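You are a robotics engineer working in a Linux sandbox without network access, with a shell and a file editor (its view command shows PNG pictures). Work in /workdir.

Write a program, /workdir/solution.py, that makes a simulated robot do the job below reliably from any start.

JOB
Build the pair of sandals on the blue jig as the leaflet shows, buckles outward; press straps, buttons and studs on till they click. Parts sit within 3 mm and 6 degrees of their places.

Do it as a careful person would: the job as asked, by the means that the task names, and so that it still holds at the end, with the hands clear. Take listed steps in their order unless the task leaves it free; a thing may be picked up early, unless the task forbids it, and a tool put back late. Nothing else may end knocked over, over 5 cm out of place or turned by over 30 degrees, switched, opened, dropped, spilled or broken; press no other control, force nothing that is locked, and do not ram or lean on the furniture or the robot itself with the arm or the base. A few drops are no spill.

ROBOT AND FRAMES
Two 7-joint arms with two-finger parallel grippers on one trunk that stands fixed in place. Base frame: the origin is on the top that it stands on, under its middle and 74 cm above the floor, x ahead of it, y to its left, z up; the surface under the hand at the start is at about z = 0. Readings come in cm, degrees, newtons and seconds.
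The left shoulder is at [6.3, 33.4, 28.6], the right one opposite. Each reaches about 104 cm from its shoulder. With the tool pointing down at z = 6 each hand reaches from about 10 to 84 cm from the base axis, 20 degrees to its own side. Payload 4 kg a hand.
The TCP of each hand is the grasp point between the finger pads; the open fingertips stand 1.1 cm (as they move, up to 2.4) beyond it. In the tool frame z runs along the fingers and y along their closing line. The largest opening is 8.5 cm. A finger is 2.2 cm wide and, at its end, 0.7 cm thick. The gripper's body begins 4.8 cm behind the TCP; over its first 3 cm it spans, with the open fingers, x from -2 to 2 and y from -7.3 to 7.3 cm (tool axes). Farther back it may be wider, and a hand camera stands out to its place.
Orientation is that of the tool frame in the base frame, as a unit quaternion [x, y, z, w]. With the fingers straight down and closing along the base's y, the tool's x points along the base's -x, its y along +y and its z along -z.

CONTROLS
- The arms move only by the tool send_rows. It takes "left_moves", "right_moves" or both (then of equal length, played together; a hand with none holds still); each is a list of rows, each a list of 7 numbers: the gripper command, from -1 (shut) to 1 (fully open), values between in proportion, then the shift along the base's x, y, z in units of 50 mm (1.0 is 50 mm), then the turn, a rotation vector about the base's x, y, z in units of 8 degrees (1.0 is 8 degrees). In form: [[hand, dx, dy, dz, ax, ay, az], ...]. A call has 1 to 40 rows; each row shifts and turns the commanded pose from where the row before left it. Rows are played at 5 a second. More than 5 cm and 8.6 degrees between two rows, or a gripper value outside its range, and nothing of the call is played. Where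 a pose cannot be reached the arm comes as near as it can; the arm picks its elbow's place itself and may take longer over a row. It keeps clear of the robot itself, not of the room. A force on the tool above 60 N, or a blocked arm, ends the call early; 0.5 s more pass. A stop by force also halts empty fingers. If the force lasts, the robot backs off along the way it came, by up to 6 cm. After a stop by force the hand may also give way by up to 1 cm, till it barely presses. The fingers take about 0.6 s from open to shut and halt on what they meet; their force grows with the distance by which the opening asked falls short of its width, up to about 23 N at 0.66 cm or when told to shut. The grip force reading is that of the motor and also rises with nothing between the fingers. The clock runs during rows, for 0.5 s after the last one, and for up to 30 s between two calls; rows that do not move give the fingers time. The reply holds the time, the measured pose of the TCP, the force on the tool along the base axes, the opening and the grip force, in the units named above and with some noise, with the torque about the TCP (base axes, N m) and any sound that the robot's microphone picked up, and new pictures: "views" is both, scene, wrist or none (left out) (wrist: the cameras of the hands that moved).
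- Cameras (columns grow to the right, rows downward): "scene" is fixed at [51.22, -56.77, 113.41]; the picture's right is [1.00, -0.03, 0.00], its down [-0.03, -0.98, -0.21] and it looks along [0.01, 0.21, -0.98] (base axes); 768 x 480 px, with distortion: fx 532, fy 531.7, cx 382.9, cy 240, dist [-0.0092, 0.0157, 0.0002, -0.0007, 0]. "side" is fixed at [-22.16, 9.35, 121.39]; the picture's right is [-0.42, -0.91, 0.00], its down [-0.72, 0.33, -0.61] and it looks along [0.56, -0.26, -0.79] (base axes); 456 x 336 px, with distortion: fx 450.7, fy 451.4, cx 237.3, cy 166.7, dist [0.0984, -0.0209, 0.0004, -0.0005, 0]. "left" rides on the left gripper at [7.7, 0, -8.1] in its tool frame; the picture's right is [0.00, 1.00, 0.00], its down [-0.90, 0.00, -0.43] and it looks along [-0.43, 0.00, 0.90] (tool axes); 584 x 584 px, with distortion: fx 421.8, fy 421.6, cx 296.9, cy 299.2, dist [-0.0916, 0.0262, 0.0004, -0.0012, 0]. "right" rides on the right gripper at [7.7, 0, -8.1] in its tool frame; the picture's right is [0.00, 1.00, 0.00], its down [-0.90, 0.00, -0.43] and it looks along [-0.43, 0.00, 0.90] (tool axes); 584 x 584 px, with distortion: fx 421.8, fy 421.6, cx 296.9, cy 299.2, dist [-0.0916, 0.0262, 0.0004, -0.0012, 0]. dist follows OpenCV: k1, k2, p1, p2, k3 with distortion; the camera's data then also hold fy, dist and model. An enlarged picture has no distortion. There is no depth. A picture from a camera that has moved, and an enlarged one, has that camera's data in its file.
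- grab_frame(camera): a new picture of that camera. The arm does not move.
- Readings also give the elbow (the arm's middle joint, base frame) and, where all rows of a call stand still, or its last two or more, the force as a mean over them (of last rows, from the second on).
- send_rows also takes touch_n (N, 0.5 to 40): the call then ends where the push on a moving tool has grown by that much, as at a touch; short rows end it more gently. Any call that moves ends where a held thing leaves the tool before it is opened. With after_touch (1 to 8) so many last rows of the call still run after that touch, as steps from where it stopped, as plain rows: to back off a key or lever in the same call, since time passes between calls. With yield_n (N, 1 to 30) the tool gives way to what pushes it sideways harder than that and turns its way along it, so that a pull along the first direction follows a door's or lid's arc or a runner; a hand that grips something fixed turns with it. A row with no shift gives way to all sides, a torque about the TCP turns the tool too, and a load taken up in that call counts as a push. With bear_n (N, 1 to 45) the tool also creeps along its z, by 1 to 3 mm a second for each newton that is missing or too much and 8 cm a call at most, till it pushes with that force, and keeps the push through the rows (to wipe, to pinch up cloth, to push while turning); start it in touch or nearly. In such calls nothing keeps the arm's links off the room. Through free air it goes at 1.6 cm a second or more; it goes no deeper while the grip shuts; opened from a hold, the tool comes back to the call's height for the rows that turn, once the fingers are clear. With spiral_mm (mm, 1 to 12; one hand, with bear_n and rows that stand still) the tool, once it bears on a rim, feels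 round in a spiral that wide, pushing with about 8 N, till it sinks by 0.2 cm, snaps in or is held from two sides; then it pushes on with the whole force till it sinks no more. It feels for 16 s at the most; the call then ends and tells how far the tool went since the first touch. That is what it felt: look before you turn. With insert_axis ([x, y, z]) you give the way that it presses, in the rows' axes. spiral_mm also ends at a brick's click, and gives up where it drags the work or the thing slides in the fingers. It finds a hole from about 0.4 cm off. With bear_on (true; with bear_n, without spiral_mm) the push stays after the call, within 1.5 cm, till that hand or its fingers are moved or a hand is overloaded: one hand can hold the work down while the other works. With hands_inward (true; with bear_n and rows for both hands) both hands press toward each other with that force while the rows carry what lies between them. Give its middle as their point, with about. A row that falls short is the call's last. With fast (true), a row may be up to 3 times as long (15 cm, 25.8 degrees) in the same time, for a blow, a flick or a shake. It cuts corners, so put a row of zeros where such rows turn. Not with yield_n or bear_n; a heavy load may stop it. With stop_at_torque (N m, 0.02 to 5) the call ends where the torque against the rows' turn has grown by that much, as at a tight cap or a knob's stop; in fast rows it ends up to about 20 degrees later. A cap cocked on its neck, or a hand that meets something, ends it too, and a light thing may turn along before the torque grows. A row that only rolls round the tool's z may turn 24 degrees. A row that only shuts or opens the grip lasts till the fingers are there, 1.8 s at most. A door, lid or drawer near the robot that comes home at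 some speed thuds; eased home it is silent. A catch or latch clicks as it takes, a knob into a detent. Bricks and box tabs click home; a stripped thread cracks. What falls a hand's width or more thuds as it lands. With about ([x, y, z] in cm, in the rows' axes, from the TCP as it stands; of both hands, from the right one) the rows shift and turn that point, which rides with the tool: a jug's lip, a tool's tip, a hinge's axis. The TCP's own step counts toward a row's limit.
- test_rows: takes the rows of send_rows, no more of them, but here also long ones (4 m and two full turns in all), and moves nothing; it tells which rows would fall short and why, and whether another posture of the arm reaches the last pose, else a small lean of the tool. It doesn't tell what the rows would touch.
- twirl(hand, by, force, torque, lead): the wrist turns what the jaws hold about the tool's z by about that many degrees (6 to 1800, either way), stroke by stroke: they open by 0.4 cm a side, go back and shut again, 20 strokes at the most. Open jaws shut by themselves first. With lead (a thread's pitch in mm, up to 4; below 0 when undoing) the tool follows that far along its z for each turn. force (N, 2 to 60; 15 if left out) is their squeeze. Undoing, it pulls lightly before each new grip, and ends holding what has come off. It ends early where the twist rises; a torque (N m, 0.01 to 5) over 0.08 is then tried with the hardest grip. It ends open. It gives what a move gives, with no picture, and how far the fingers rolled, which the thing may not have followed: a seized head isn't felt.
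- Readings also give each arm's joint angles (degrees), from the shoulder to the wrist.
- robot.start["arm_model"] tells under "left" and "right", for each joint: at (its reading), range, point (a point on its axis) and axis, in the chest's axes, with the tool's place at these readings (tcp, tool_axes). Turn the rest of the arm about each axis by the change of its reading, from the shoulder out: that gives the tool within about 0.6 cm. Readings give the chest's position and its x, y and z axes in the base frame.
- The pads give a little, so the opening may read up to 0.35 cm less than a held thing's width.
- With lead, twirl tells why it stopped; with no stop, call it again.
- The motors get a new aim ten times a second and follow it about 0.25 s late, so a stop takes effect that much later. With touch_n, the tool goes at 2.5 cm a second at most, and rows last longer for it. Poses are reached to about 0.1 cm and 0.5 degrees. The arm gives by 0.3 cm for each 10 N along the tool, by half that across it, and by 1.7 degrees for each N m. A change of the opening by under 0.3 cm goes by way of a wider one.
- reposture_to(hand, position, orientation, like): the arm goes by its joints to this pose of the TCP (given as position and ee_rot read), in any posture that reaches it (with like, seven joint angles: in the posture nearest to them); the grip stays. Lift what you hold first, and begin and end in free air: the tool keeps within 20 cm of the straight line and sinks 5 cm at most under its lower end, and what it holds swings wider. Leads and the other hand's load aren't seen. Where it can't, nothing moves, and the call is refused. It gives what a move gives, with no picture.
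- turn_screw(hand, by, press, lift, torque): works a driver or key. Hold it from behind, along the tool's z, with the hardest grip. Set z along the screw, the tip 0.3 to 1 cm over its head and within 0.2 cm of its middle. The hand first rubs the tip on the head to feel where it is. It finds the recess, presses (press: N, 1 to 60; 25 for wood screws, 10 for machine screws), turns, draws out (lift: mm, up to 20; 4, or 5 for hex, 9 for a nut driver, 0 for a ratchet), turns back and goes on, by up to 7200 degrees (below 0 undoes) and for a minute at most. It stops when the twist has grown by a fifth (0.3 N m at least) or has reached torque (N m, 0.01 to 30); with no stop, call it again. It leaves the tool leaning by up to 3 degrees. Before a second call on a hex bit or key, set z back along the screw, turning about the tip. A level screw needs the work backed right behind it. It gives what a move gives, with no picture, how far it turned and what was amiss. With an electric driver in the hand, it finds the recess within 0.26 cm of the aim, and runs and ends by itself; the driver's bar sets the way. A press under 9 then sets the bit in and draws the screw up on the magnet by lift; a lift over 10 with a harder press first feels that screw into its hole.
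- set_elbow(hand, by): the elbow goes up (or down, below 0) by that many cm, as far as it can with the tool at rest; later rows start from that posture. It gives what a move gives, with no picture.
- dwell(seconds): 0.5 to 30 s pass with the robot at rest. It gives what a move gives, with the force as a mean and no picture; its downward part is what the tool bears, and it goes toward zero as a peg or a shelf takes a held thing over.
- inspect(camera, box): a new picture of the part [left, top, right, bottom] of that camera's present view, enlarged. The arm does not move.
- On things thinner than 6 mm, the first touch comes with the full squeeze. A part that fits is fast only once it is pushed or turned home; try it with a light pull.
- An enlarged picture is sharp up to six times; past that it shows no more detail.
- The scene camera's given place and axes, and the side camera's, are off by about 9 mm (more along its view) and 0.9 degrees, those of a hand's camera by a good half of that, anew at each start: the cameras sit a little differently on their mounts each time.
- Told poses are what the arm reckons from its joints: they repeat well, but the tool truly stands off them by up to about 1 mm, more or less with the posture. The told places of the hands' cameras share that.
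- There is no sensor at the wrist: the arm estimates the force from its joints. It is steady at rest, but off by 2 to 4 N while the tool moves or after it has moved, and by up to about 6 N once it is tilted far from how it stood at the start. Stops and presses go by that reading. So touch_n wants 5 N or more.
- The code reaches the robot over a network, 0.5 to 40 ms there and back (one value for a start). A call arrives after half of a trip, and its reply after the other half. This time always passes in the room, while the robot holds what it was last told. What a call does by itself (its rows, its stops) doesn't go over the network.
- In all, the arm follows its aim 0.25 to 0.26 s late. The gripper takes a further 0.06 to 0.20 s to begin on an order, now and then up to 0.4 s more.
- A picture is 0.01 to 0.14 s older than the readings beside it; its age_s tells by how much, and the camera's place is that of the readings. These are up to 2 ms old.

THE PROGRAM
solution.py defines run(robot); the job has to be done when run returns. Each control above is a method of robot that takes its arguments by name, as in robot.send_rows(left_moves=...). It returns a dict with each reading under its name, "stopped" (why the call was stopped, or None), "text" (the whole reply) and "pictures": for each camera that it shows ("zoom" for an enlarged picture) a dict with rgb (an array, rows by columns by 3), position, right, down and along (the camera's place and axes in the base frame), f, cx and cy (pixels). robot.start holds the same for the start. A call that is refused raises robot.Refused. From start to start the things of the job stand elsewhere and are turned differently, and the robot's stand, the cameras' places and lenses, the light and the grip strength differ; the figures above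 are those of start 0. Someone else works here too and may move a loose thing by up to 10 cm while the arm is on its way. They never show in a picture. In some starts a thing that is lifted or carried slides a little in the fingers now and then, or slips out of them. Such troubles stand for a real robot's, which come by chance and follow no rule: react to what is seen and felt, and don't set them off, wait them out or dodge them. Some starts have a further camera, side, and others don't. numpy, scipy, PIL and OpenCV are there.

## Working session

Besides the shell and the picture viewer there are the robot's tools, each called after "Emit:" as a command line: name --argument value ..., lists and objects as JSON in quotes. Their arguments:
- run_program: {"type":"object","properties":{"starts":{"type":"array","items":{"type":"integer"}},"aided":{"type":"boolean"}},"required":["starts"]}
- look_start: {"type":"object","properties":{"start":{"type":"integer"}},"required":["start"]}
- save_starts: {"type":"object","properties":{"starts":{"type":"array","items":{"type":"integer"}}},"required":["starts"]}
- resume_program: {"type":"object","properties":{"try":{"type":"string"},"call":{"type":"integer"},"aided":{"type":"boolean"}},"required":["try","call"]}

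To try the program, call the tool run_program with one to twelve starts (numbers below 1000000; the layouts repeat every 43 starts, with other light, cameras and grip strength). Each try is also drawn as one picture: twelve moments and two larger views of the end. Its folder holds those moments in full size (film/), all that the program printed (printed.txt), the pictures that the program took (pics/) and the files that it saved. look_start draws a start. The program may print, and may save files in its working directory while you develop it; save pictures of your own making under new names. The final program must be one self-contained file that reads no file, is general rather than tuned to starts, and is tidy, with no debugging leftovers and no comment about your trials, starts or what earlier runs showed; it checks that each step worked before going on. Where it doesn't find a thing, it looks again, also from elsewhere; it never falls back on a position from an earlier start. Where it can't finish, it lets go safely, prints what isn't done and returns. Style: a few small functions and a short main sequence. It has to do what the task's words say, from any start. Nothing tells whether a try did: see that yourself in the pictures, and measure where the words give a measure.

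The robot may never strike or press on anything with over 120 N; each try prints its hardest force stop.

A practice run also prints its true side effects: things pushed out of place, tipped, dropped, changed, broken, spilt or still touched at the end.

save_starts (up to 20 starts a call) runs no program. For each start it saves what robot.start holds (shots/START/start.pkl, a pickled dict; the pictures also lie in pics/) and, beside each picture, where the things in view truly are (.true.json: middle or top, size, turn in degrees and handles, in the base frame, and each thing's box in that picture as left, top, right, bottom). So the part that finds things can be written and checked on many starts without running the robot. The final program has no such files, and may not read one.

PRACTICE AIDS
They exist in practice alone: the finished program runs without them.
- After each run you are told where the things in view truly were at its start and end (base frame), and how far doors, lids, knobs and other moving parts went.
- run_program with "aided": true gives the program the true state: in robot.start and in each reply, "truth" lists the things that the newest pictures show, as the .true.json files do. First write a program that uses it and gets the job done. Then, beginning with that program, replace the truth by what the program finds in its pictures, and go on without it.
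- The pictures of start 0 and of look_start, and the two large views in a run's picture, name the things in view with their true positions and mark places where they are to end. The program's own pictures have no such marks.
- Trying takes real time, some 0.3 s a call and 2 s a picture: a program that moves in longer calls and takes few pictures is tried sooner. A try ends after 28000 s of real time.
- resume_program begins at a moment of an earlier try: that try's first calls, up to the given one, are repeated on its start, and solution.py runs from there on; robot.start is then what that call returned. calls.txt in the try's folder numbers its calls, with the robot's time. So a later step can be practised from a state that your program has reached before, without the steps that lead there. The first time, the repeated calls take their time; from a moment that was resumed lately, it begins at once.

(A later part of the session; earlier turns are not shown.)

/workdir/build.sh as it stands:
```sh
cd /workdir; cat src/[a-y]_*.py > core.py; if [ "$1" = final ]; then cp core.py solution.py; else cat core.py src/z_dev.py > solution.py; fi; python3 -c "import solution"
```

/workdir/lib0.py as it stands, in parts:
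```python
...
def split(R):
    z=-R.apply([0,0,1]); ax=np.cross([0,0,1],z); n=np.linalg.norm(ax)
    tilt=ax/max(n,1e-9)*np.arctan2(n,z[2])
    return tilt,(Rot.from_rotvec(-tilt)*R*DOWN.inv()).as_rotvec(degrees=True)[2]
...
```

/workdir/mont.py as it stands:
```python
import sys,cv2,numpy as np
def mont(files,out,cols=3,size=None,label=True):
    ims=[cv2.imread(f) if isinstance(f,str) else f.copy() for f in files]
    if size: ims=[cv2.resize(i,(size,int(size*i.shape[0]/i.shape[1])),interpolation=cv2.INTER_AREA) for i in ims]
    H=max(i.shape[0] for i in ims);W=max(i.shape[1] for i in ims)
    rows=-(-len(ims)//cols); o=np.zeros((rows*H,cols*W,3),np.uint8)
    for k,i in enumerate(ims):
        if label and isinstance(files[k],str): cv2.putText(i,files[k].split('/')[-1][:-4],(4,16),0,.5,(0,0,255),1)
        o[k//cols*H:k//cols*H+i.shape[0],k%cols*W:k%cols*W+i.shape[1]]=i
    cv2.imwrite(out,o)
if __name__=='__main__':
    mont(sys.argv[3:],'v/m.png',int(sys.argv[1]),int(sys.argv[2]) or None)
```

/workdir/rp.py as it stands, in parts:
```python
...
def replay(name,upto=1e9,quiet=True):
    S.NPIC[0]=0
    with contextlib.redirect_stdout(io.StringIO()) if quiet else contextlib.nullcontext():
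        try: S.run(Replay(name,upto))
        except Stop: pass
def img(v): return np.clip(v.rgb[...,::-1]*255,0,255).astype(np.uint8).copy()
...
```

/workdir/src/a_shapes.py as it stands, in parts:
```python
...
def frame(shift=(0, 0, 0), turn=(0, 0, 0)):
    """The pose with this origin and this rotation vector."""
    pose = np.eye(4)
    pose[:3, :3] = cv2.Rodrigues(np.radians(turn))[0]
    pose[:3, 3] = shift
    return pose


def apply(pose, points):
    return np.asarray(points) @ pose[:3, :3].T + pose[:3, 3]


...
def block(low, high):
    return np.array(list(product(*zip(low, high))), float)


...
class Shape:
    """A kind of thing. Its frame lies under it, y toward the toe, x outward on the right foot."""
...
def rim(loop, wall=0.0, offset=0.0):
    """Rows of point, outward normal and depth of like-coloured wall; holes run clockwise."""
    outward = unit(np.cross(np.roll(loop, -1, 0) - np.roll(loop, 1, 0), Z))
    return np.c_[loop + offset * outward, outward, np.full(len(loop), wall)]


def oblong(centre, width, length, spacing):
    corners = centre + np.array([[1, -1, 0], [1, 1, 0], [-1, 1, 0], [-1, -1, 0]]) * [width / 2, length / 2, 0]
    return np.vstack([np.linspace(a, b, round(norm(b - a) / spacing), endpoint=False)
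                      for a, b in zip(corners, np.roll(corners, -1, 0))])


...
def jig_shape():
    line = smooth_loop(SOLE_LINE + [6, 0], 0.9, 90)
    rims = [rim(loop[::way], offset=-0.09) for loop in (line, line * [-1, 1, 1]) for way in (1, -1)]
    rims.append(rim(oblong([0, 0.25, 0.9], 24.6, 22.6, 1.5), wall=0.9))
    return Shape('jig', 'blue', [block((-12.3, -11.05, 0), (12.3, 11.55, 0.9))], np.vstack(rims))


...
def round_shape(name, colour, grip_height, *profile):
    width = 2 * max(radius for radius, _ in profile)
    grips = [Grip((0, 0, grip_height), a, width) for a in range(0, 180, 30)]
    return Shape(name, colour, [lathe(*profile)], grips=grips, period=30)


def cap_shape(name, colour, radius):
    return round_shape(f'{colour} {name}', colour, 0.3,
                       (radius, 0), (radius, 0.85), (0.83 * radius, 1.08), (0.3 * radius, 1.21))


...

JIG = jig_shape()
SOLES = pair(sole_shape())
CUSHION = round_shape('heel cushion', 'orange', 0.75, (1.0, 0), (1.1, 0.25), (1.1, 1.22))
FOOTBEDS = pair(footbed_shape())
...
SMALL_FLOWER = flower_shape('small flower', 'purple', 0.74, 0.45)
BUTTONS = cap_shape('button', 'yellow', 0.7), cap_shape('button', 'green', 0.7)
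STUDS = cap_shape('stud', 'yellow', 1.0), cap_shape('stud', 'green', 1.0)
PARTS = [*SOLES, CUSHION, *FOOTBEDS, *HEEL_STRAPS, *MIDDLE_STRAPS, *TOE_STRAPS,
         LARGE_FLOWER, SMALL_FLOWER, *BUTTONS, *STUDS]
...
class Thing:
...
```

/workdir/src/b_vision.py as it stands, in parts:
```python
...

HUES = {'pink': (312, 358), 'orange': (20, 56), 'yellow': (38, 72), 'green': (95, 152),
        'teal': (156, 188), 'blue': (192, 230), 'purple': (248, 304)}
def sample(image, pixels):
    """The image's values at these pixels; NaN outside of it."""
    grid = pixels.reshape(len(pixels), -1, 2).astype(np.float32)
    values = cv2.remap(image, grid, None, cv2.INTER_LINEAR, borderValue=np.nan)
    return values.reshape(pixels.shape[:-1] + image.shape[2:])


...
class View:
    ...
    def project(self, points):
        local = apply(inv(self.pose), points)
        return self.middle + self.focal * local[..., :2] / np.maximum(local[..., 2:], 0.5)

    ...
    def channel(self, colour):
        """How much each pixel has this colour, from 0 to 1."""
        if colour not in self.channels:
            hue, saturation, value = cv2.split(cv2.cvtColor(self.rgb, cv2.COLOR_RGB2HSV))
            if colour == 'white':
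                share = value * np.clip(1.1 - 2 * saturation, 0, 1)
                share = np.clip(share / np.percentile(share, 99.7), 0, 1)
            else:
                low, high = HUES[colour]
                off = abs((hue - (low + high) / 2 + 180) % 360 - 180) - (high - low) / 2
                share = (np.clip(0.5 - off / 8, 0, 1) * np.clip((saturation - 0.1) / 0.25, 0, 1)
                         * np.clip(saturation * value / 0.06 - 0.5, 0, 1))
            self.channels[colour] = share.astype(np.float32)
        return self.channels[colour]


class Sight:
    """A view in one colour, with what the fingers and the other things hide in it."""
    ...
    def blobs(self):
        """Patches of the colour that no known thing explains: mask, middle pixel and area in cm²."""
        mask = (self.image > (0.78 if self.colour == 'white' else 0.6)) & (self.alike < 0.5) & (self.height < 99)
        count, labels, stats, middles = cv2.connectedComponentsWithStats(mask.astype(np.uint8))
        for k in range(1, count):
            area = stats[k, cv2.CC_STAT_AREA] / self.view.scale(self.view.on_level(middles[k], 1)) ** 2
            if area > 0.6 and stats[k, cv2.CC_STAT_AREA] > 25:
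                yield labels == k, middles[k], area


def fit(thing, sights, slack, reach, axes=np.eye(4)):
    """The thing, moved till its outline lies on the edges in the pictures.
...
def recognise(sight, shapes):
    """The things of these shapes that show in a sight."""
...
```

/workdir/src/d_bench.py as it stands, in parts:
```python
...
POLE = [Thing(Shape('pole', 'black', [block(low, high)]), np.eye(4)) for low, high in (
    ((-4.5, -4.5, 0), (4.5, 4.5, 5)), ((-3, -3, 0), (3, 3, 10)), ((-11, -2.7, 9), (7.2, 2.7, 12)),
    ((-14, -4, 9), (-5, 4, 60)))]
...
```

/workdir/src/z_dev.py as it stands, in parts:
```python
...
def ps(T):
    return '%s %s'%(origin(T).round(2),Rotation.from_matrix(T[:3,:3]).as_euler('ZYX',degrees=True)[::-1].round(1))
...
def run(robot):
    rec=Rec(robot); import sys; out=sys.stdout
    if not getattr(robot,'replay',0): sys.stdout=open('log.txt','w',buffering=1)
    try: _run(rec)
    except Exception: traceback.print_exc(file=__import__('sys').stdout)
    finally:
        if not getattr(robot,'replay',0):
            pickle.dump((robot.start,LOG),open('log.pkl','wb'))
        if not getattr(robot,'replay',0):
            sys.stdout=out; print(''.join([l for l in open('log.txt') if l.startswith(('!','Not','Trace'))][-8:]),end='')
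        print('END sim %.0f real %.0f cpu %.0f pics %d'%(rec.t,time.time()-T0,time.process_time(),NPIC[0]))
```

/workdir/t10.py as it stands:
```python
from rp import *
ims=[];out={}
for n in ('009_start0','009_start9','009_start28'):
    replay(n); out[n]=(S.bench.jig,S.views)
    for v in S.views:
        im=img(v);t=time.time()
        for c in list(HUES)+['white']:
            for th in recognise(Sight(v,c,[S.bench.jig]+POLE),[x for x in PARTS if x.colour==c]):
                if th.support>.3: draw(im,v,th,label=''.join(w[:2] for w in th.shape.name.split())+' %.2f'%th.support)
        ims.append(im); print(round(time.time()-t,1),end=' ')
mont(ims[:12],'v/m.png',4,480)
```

View /workdir/v/m.png

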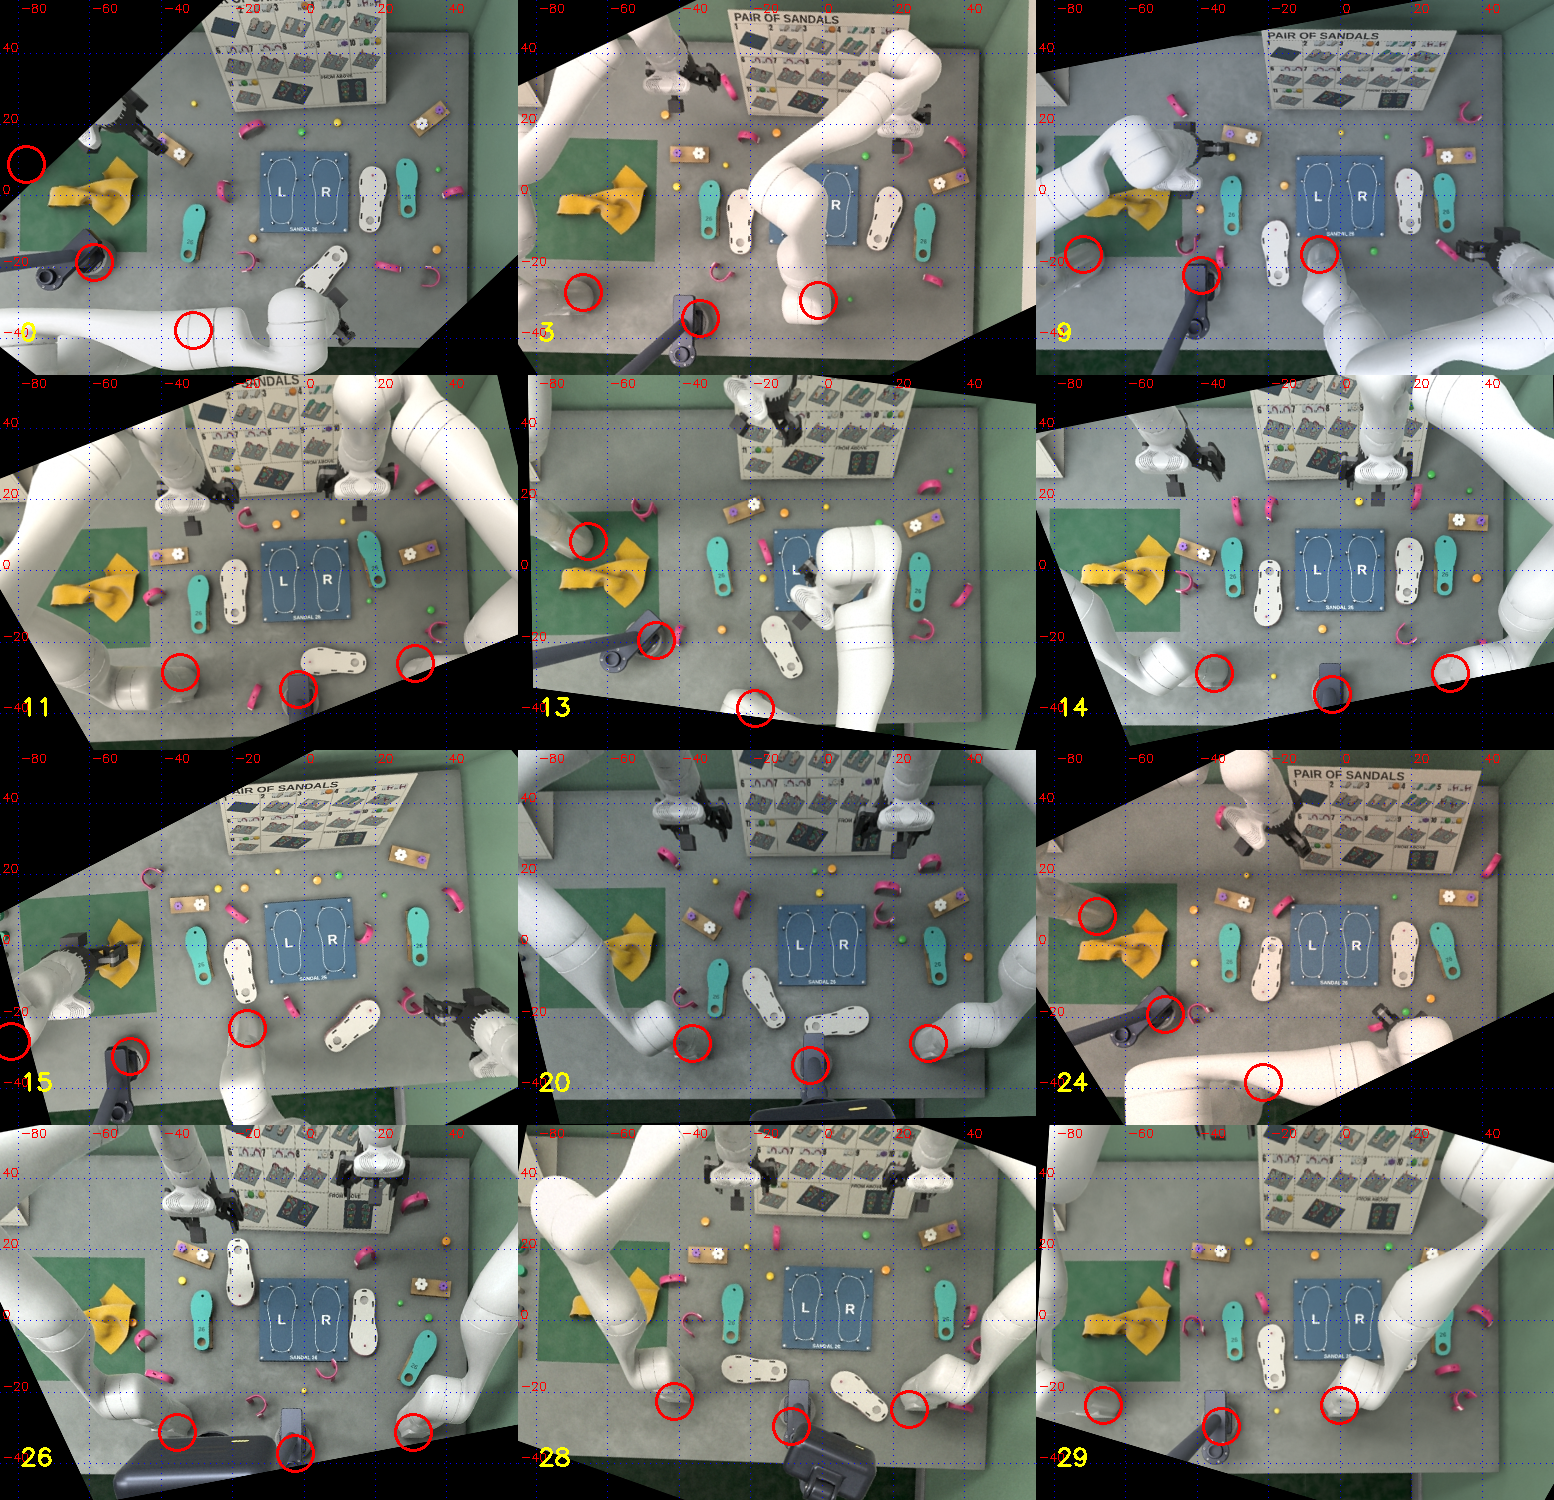

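```bash
cd /workdir; ls -la runs/009_start0 runs/007_start0; head -c 900 runs/009_start0/calls.txt; cat runs/009_start0/pics/003_zoom.json; ls runs/009_start0/pics | tr '\n' ' '; df -h /workdir | tail -1
```

```text
runs/007_start0:
total 42604
drwxr-xr-x  4 agent agent     4096 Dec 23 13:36 .
drwxr-xr-x 12 agent agent     4096 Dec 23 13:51 ..
-rw-r--r--  1 agent agent     1529 Jan  1  1970 calls.txt
-rw-r--r--  1 agent agent 41973598 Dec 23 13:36 data.pkl
drwxr-xr-x  2 agent agent     4096 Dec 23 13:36 film
-rw-r--r--  1 agent agent  1604633 Jan  1  1970 film.png
drwxr-xr-x  2 agent agent     4096 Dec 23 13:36 pics
-rw-r--r--  1 agent agent    11613 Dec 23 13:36 printed.txt
-rw-r--r--  1 agent agent     6837 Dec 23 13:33 solution.py

runs/009_start0:
total 1412
drwxr-xr-x  4 agent agent    4096 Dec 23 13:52 .
drwxr-xr-x 12 agent agent    4096 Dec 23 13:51 ..
-rw-r--r--  1 agent agent     670 Jan  1  1970 calls.txt
drwxr-xr-x  2 agent agent    4096 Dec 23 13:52 film
-rw-r--r--  1 agent agent 1377521 Jan  1  1970 film.png
drwxr-xr-x  2 agent agent    4096 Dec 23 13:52 pics
-rw-r--r--  1 agent agent    2008 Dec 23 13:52 printed.txt
-rw-r--r--  1 agent agent   38696 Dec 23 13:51 solution.py
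1 3.1 s reposture_to
2 5.6 s reposture_to
3 5.7 s inspect
4 7.3 s reposture_to
5 7.4 s inspect
6 10.4 s reposture_to
7 10.4 s inspect
8 17.5 s reposture_to
9 17.5 s inspect
10 22.3 s reposture_to
11 22.3 s inspect
12 25.0 s reposture_to
13 27.9 s reposture_to
14 27.9 s inspect
15 32.0 s reposture_to
16 32.0 s inspect
17 39.6 s reposture_to
18 39.6 s inspect
19 43.8 s reposture_to
20 43.8 s inspect
21 47.5 s reposture_to
22 49.4 s reposture_to
23 49.4 s inspect
24 51.3 s reposture_to
25 51.3 s inspect
26 53.8 s reposture_to
27 53.9 s inspect
28 56.2 s reposture_to
29 56.2 s inspect
30 59.0 s reposture_to
31 59.0 s inspect
32 60.7 s reposture_to
33 60.8 s inspect
000_left.json 000_left.png 000_right.json 000_right.png 000_scene.json 000_scene.png 000_side.json 000_side.png 004_zoom.json 004_zoom.png 006_zoom.json 006_zoom.png 008_zoom.json 008_zoom.png 011_zoom.json 011_zoom.png 013_zoom.json 013_zoom.png 017_zoom.json 017_zoom.png 020_zoom.json 020_zoom.png 023_zoom.json 023_zoom.png 025_zoom.json 025_zoom.png 029_zoom.json 029_zoom.png 031_zoom.json 031_zoom.png 034_zoom.json 034_zoom.png 036_zoom.json 036_zoom.png 039_zoom.json 039_zoom.png 041_zoom.json 041_zoom.png /dev/vda        252G  2.0G   80G   3% /cat: runs/009_start0/pics/003_zoom.json: No such file or directory
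```

```bash
cd /workdir; sed -i "s/if not getattr(robot,'replay',0)/if type(robot).__name__!='Replay'/" src/z_dev.py; sh build.sh; sed -i 's/009_/010_/g' t10.py
```

```text
(no output)
```

Emit:
run_program --starts '[0,9,28]'

```text
start 0: the program ran to its end; ended at 62 s after 33 calls; force stops 0; side effects: none; picture: runs/010_start0/film.png
truly, at the start (base frame, cm): left sandal sole middle [41.5, -47.1, 1.2], turned 93.0 degrees; left footbed middle [23.8, -14.3, 2.0], turned -54.0 degrees; heel cushion middle [34.6, -26.9, 0.6], turned -97.0 degrees; large flower middle [36.6, 3.8, 2.0], turned -80.0 degrees; small flower middle [35.5, 9.7, 2.0], turned -80.0 degrees; right sandal sole middle [65.5, -42.3, 1.2], turned -49.0 degrees; right footbed middle [74.5, -47.0, 2.0], turned -42.0 degrees; heel cushion middle [68.6, -64.7, 0.6], turned -92.0 degrees; large flower middle [89.8, -37.2, 2.0], turned -7.0 degrees; small flower middle [95.7, -37.9, 2.0], turned -7.0 degrees; left toe strap middle [55.4, -5.5, 3.1], turned -25.0 degrees; left middle strap middle [38.5, -12.6, 3.4], turned -146.0 degrees; left heel strap middle [29.7, -31.1, 2.6], turned 54.0 degrees; flower button middle [49.2, 11.6, 0.6], turned -67.0 degrees; strap stud middle [73.8, -20.3, 0.6], turned 17.0 degrees; right toe strap middle [55.7, -58.7, 3.1], turned -50.0 degrees
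truly, at the end (base frame, cm): left sandal sole middle [41.5, -47.1, 1.2], turned 93.0 degrees; left footbed middle [23.8, -14.3, 2.0], turned -54.0 degrees; heel cushion middle [34.6, -26.9, 0.6], turned -97.0 degrees; large flower middle [36.6, 3.8, 2.0], turned -80.0 degrees; small flower middle [35.5, 9.7, 2.0], turned -80.0 degrees; right sandal sole middle [65.5, -42.3, 1.2], turned -49.0 degrees; right footbed middle [74.5, -47.0, 2.0], turned -42.0 degrees; heel cushion middle [68.6, -64.7, 0.6], turned -92.0 degrees; large flower middle [89.8, -37.2, 2.0], turned -7.0 degrees; small flower middle [95.7, -37.9, 2.0], turned -7.0 degrees; left toe strap middle [55.4, -5.5, 3.1], turned -25.0 degrees; left middle strap middle [38.5, -12.6, 3.4], turned -146.0 degrees; left heel strap middle [29.7, -31.1, 2.6], turned 54.0 degrees; flower button middle [49.2, 11.6, 0.6], turned -67.0 degrees; strap stud middle [73.8, -20.3, 0.6], turned 17.0 degrees; right toe strap middle [55.7, -58.7, 3.1], turned -50.0 degrees
END sim 62 real 71 cpu 4 pics 15

start 9: the program ran to its end; ended at 70 s after 41 calls; force stops 0; side effects: none; picture: runs/010_start9/film.png
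truly, at the start (base frame, cm): left sandal sole middle [7.9, -19.8, 1.2], turned -85.0 degrees; left footbed middle [21.2, -7.5, 2.0], turned -89.0 degrees; heel cushion middle [19.9, 1.3, 0.6], turned -102.0 degrees; large flower middle [39.7, -13.0, 2.0], turned -101.0 degrees; small flower middle [40.8, -7.1, 2.0], turned -101.0 degrees; right sandal sole middle [22.1, -56.5, 1.2], turned -89.0 degrees; right footbed middle [21.9, -66.1, 2.0], turned -87.0 degrees; heel cushion middle [26.5, -22.0, 0.6], turned -112.0 degrees; large flower middle [34.4, -66.6, 2.0], turned -87.0 degrees; small flower middle [34.7, -72.6, 2.0], turned -87.0 degrees; left toe strap middle [48.6, 7.3, 3.1], turned 30.0 degrees; left middle strap middle [7.3, -5.2, 3.4], turned 177.0 degrees; left heel strap middle [10.7, 4.1, 2.6], turned -86.0 degrees; flower button middle [41.1, -37.8, 0.6], turned 76.0 degrees; strap stud middle [34.4, -7.4, 0.6], turned 93.0 degrees; right toe strap middle [9.1, -66.5, 3.1], turned 56.0 degrees
truly, at the end (base frame, cm): left sandal sole middle [7.9, -19.8, 1.2], turned -85.0 degrees; left footbed middle [21.2, -7.5, 2.0], turned -89.0 degrees; heel cushion middle [19.9, 1.3, 0.6], turned -102.0 degrees; large flower middle [39.7, -13.0, 2.0], turned -101.0 degrees; small flower middle [40.8, -7.1, 2.0], turned -101.0 degrees; right sandal sole middle [22.1, -56.5, 1.2], turned -89.0 degrees; right footbed middle [21.9, -66.1, 2.0], turned -87.0 degrees; heel cushion middle [26.5, -22.0, 0.6], turned -112.0 degrees; large flower middle [34.4, -66.6, 2.0], turned -87.0 degrees; small flower middle [34.7, -72.6, 2.0], turned -87.0 degrees; left toe strap middle [48.6, 7.3, 3.1], turned 30.0 degrees; left middle strap middle [7.3, -5.2,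 3.4], turned 177.0 degrees; left heel strap middle [10.7, 4.1, 2.6], turned -86.0 degrees; flower button middle [41.1, -37.8, 0.6], turned 76.0 degrees; strap stud middle [34.4, -7.4, 0.6], turned 93.0 degrees; right toe strap middle [9.1, -66.5, 3.1], turned 56.0 degrees
END sim 70 real 82 cpu 4 pics 15

start 28: the program ran to its end; ended at 68 s after 32 calls; force stops 0; side effects: none; picture: runs/010_start28/film.png
truly, at the start (base frame, cm): left sandal sole middle [10.9, 12.1, 1.2], turned -1.0 degrees; left footbed middle [25.8, 18.7, 2.0], turned -91.0 degrees; heel cushion middle [51.0, 27.0, 0.6], turned 37.0 degrees; large flower middle [42.0, 23.0, 2.0], turned -90.0 degrees; small flower middle [42.0, 29.0, 2.0], turned -90.0 degrees; right sandal sole middle [4.7, -17.2, 1.2], turned -38.0 degrees; right footbed middle [28.7, -39.4, 2.0], turned -87.0 degrees; heel cushion middle [39.4, -23.0, 0.6], turned -58.0 degrees; large flower middle [48.9, -34.5, 2.0], turned -70.0 degrees; small flower middle [50.9, -40.1, 2.0], turned -70.0 degrees; left toe strap middle [34.2, 35.1, 3.1], turned 92.0 degrees; left middle strap middle [46.8, 7.2, 3.4], turned 171.0 degrees; left heel strap middle [22.7, 29.4, 2.6], turned 146.0 degrees; flower button middle [44.6, 15.4, 0.6], turned -78.0 degrees; strap stud middle [36.8, 8.7, 0.6], turned -115.0 degrees; right toe strap middle [2.7, -44.4, 3.1], turned 88.0 degrees
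truly, at the end (base frame, cm): left sandal sole middle [10.9, 12.1, 1.2], turned -1.0 degrees; left footbed middle [25.8, 18.7, 2.0], turned -91.0 degrees; heel cushion middle [51.0, 27.0, 0.6], turned 37.0 degrees; large flower middle [42.0, 23.0, 2.0], turned -90.0 degrees; small flower middle [42.0, 29.0, 2.0], turned -90.0 degrees; right sandal sole middle [4.7, -17.2, 1.2], turned -38.0 degrees; right footbed middle [28.7, -39.4, 2.0], turned -87.0 degrees; heel cushion middle [39.4, -23.0, 0.6], turned -58.0 degrees; large flower middle [48.9, -34.5, 2.0], turned -70.0 degrees; small flower middle [50.9, -40.1, 2.0], turned -70.0 degrees; left toe strap middle [34.2, 35.1, 3.1], turned 92.0 degrees; left middle strap middle [46.8, 7.2, 3.4], turned 171.0 degrees; left heel strap middle [22.7, 29.4, 2.6], turned 146.0 degrees; flower button middle [44.6, 15.4, 0.6], turned -78.0 degrees; strap stud middle [36.8, 8.7, 0.6], turned -115.0 degrees; right toe strap middle [2.7, -44.4, 3.1], turned 88.0 degrees
END sim 68 real 77 cpu 4 pics 15
```

```bash
cd /workdir; python3 t10.py
```

```text
1.1 1.3 2.6 1.5 1.6 1.2 1.5 1.5 2.4 1.9 1.1 1.0 2.1 2.0 2.3 1.7 1.2 0.8 
```

View /workdir/v/m.png

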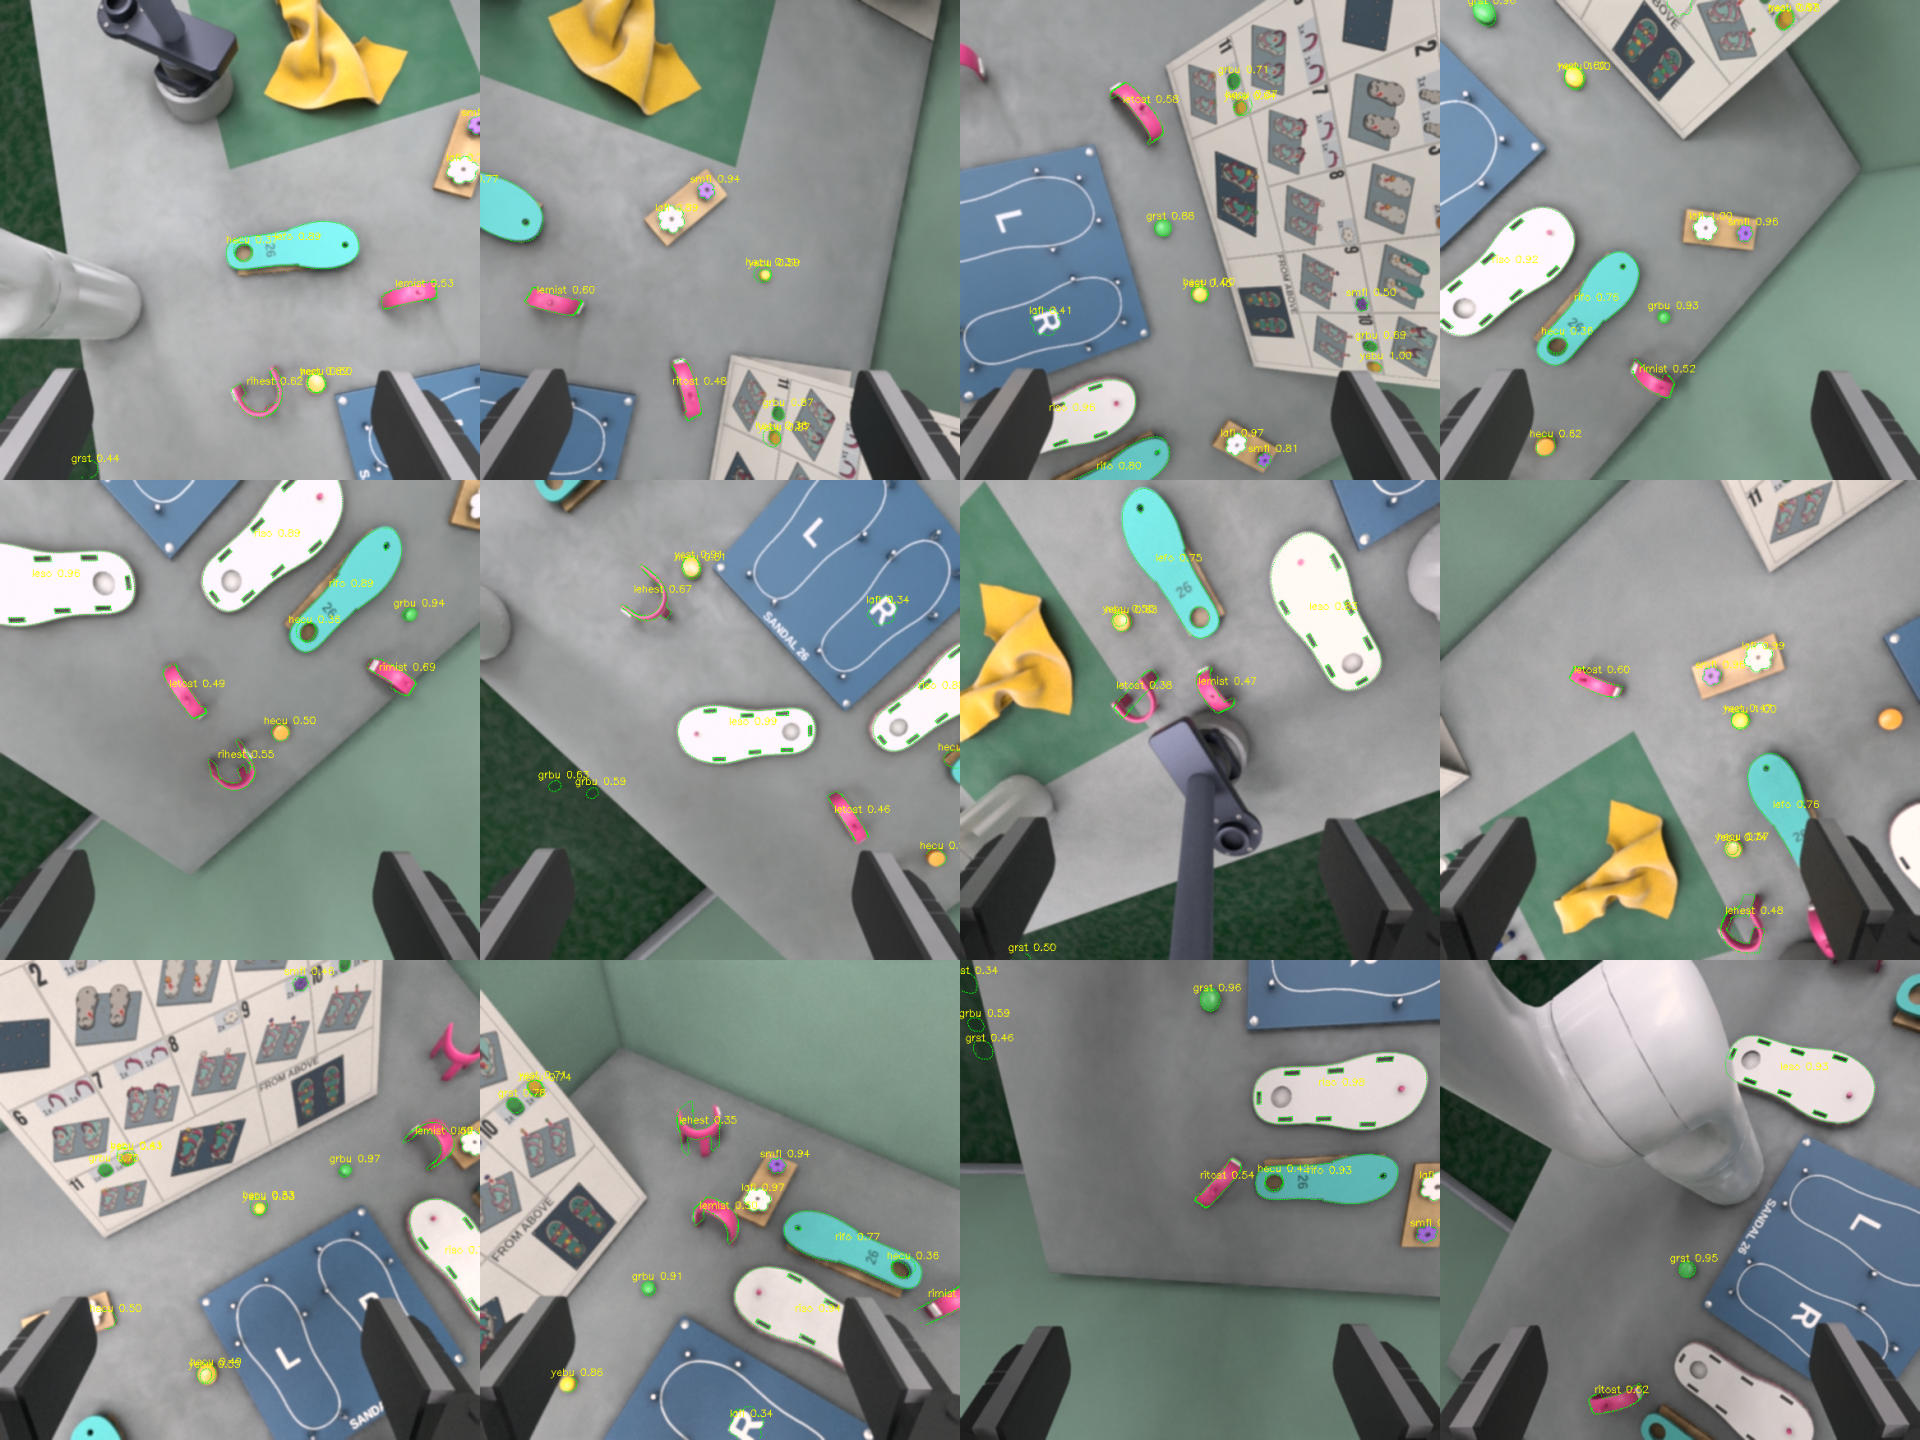

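```bash
cd /workdir; cat > ed.py <<'E'
def sub(f,*pairs):
    f='/workdir/src/'+f; s=open(f).read()
    for a,b in zip(pairs[::2],pairs[1::2]):
        assert s.count(a)==1,(s.count(a),a)
        s=s.replace(a,b)
    open(f,'w').write(s)
def between(f,a,b,new):
    f='/workdir/src/'+f; s=open(f).read(); i=s.index(a); j=s.index(b,i+1) if b else len(s)
    open(f,'w').write(s[:i]+new+s[j:])
E
python3 - <<'E'
from ed import *
sub('b_vision.py',"'orange': (20, 56), 'yellow': (38, 72),","'amber': (20, 72),","np.clip((saturation - 0.1) / 0.25, 0, 1)","np.clip((saturation - 0.08) / 0.55, 0, 1)",
"""        mask = (self.image > (0.78 if self.colour == 'white' else 0.6)) & (self.alike < 0.5) & (self.height < 99)
""","""        mask = (self.image > (0.78 if self.colour == 'white' else 0.38)) & (self.view.rgb.max(2) > 0.28)
        mask &= (self.alike < 0.5) & (self.height < 99)
""")
sub('a_shapes.py',"round_shape(f'{colour} {name}', colour, 0.3,\n                       (radius, 0)","round_shape(name, colour, 0.3, (radius, 0)","'heel cushion', 'orange'","'heel cushion', 'amber'",
"cap_shape('button', 'yellow', 0.7), cap_shape('button', 'green', 0.7)","cap_shape('yellow button', 'amber', 0.7), cap_shape('green button', 'green', 0.7)",
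"cap_shape('stud', 'yellow', 1.0), cap_shape('stud', 'green', 1.0)","cap_shape('yellow stud', 'amber', 1.0), cap_shape('green stud', 'green', 1.0)",
"JIG = jig_shape()\n","""WALL = Shape('wall', 'green', [block((-150, 0, 0), (150, 30, 150))], rim(oblong([0, 50, 0], 100, 100, 3))[-31:-1])
LEAFLET = Shape('leaflet', 'white', [block((-22.3, 0, -18), (22.3, 31, 0))], rim(oblong([0, 15.5, 0], 44.6, 31, 3)))
JIG = jig_shape()
""")
open('src/d_bench.py','a').write('''def best_place(views, shape, poses):
    """Of these poses, the one at which the shape's rim best parts its colour from the table's."""
    poses, score = np.array(poses), 0
    for view, side in product(views, (-1, 1)):
        points = (shape.rims[:, :3] + 0.6 * side * shape.rims[:, 3:6]) @ poses[:, :3, :3].transpose(0, 2, 1)
        shares = sample(view.channel(shape.colour), view.project(points + poses[:, None, :3, 3]))
        if side < 0:
            inside = shares
        else:
            score += np.nansum(np.clip(inside - shares, -0.15, 0.15), axis=1)
    return Thing(shape, poses[score.argmax()])


def find_room(views, jig):
    """The wall behind the jig, the one to its right, and the leaflet that leans between them."""
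    back, side = (best_place(views, WALL, [jig.pose @ frame(turn=(bearing + skew) * Z) @ frame(far * Y)
                                           for skew in range(-6, 7) for far in np.arange(30, 60, 0.7)])
                  for bearing in (0, -90))
    places = product(np.arange(-16, 20, 0.8), np.arange(-30, -12, 0.8), (-3, 0, 3))
    leaflet = best_place(views, LEAFLET, [back.pose @ frame((x, y, 0), skew * Z) @ frame(turn=50 * X) for x, y, skew in places])
    return [back, side, leaflet]


''')
E
sh build.sh
cat > t10.py <<'E'
from rp import *
ims=[];out={}
def box(im,v,th,col=(0,0,255)):
    P=apply(th.pose,th.shape.solids[0])
    for i in range(8):
        for k in (1,2,4):
            if i&k:
                L=np.linspace(P[i],P[i^k],60); L=L[(apply(inv(v.pose),L)[:,2]>5)&(L[:,2]>-.5)]
                if len(L): cv2.polylines(im,[v.project(L).astype(np.int32)],False,col)
for n in ('010_start0','010_start9','010_start28'):
    replay(n); jig=S.bench.jig; t=time.time(); room=find_room(S.views,jig); print(time.time()-t,[ps(inv(jig.pose)@r.pose) for r in room])
    f=fit(room[2],[Sight(v,'white') for v in S.views[1:4]],(2,2,.3,10,1,3),1.2,room[2].pose);print('  fit',ps(inv(jig.pose)@f.pose))
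    for k,v in enumerate(S.views):
        im=img(v);t=time.time()
        for r in room+POLE: box(im,v,r)
        print([(''.join(w[:2] for w in th.shape.name.split()),round(float(th.support),2)) for c in ('pink','amber') for th in recognise(Sight(v,c,[jig]),[x for x in PARTS if x.colour==c])])
        if k in(0,3) or (k==5 and '28' in n) or (k==2 and '9' in n): ims.append(im)
mont(ims,'v/m.png',4,400)
E
python3 t10.py
```

```text
0.29859232902526855 ['[ 0.  45.4  0. ] [-0.  0.  0.]', '[45.4 -0.  -0. ] [  0.   0. -90.]', '[ 0.8 24.2  0. ] [50.  0.  3.]']
  fit [ 0.32 23.13  1.99] [46.8  2.5  4.1]
[('lemist', 0.88), ('lehest', 0.77), ('yebu', 0.57), ('hecu', 0.6)]
[('lemist', 0.89), ('letost', 0.68), ('yebu', 0.93), ('yebu', 0.81)]
[('letost', 0.79), ('yebu', 0.61), ('hecu', 1.0), ('yebu', 1.0)]
[('rimist', 0.75), ('yest', 1.0), ('yest', 0.92), ('yebu', 0.58), ('hecu', 0.85)]
[('rimist', 0.78), ('ritost', 0.84), ('rihest', 0.78), ('yebu', 0.64), ('hecu', 0.91)]
[('lehest', 0.8), ('ritost', 0.74), ('yebu', 0.81), ('hecu', 0.88), ('yest', 0.44), ('hecu', 1.0)]
0.3895409107208252 ['[ 0.  45.4  0. ] [0. 0. 0.]', '[46.1  0.   0. ] [  0.   0. -90.]', '[ 3.2 24.2 -0. ] [50.  0.  0.]']
  fit [ 3.06 24.12  0.58] [46.9  2.   0.1]
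[('lemist', 0.71), ('lemist', 0.34), ('hecu', 0.98)]
[('letost', 0.71), ('rihest', 0.46), ('hecu', 0.63), ('hecu', 1.0), ('hecu', 0.96)]
[('lehest', 0.31), ('rimist', 0.81), ('yebu', 0.65), ('yebu', 0.72), ('yebu', 0.93), ('yest', 0.63), ('hecu', 0.67)]
[('rimist', 0.34), ('rimist', 0.64), ('lemist', 0.6), ('hecu', 0.7), ('yebu', 0.43), ('yebu', 0.95)]
[('letost', 0.69), ('yebu', 0.58)]
[('ritost', 0.74), ('yebu', 0.5), ('yebu', 0.4)]
0.3492276668548584 ['[ 0.  45.4 -0. ] [ 0.  0. -0.]', '[45.4  0.   0. ] [  0.   0. -90.]', '[-0.8 25.8 -0. ] [50.  0.  0.]']
  fit [-0.64 26.46 -1.86] [54.6 -4.1 -1.9]
[('letost', 0.76), ('lehest', 0.69), ('yest', 0.74)]
[('letost', 0.78), ('lehest', 0.88), ('lemist', 0.84), ('hecu', 0.89), ('hecu', 0.33), ('hecu', 0.37), ('yebu', 0.7), ('yebu', 0.49), ('hecu', 1.0)]
[('lemist', 0.91), ('hecu', 0.97), ('yebu', 0.69), ('yest', 0.47), ('yebu', 1.0), ('yest', 0.83), ('yest', 1.0), ('hecu', 1.0)]
[('rimist', 0.78), ('rihest', 0.92), ('yest', 0.96), ('hecu', 0.57), ('yebu', 0.68)]
[('rihest', 0.81), ('rimist', 0.7), ('yebu', 0.65), ('hecu', 0.93)]
[('yebu', 0.79), ('yebu', 0.67)]
```

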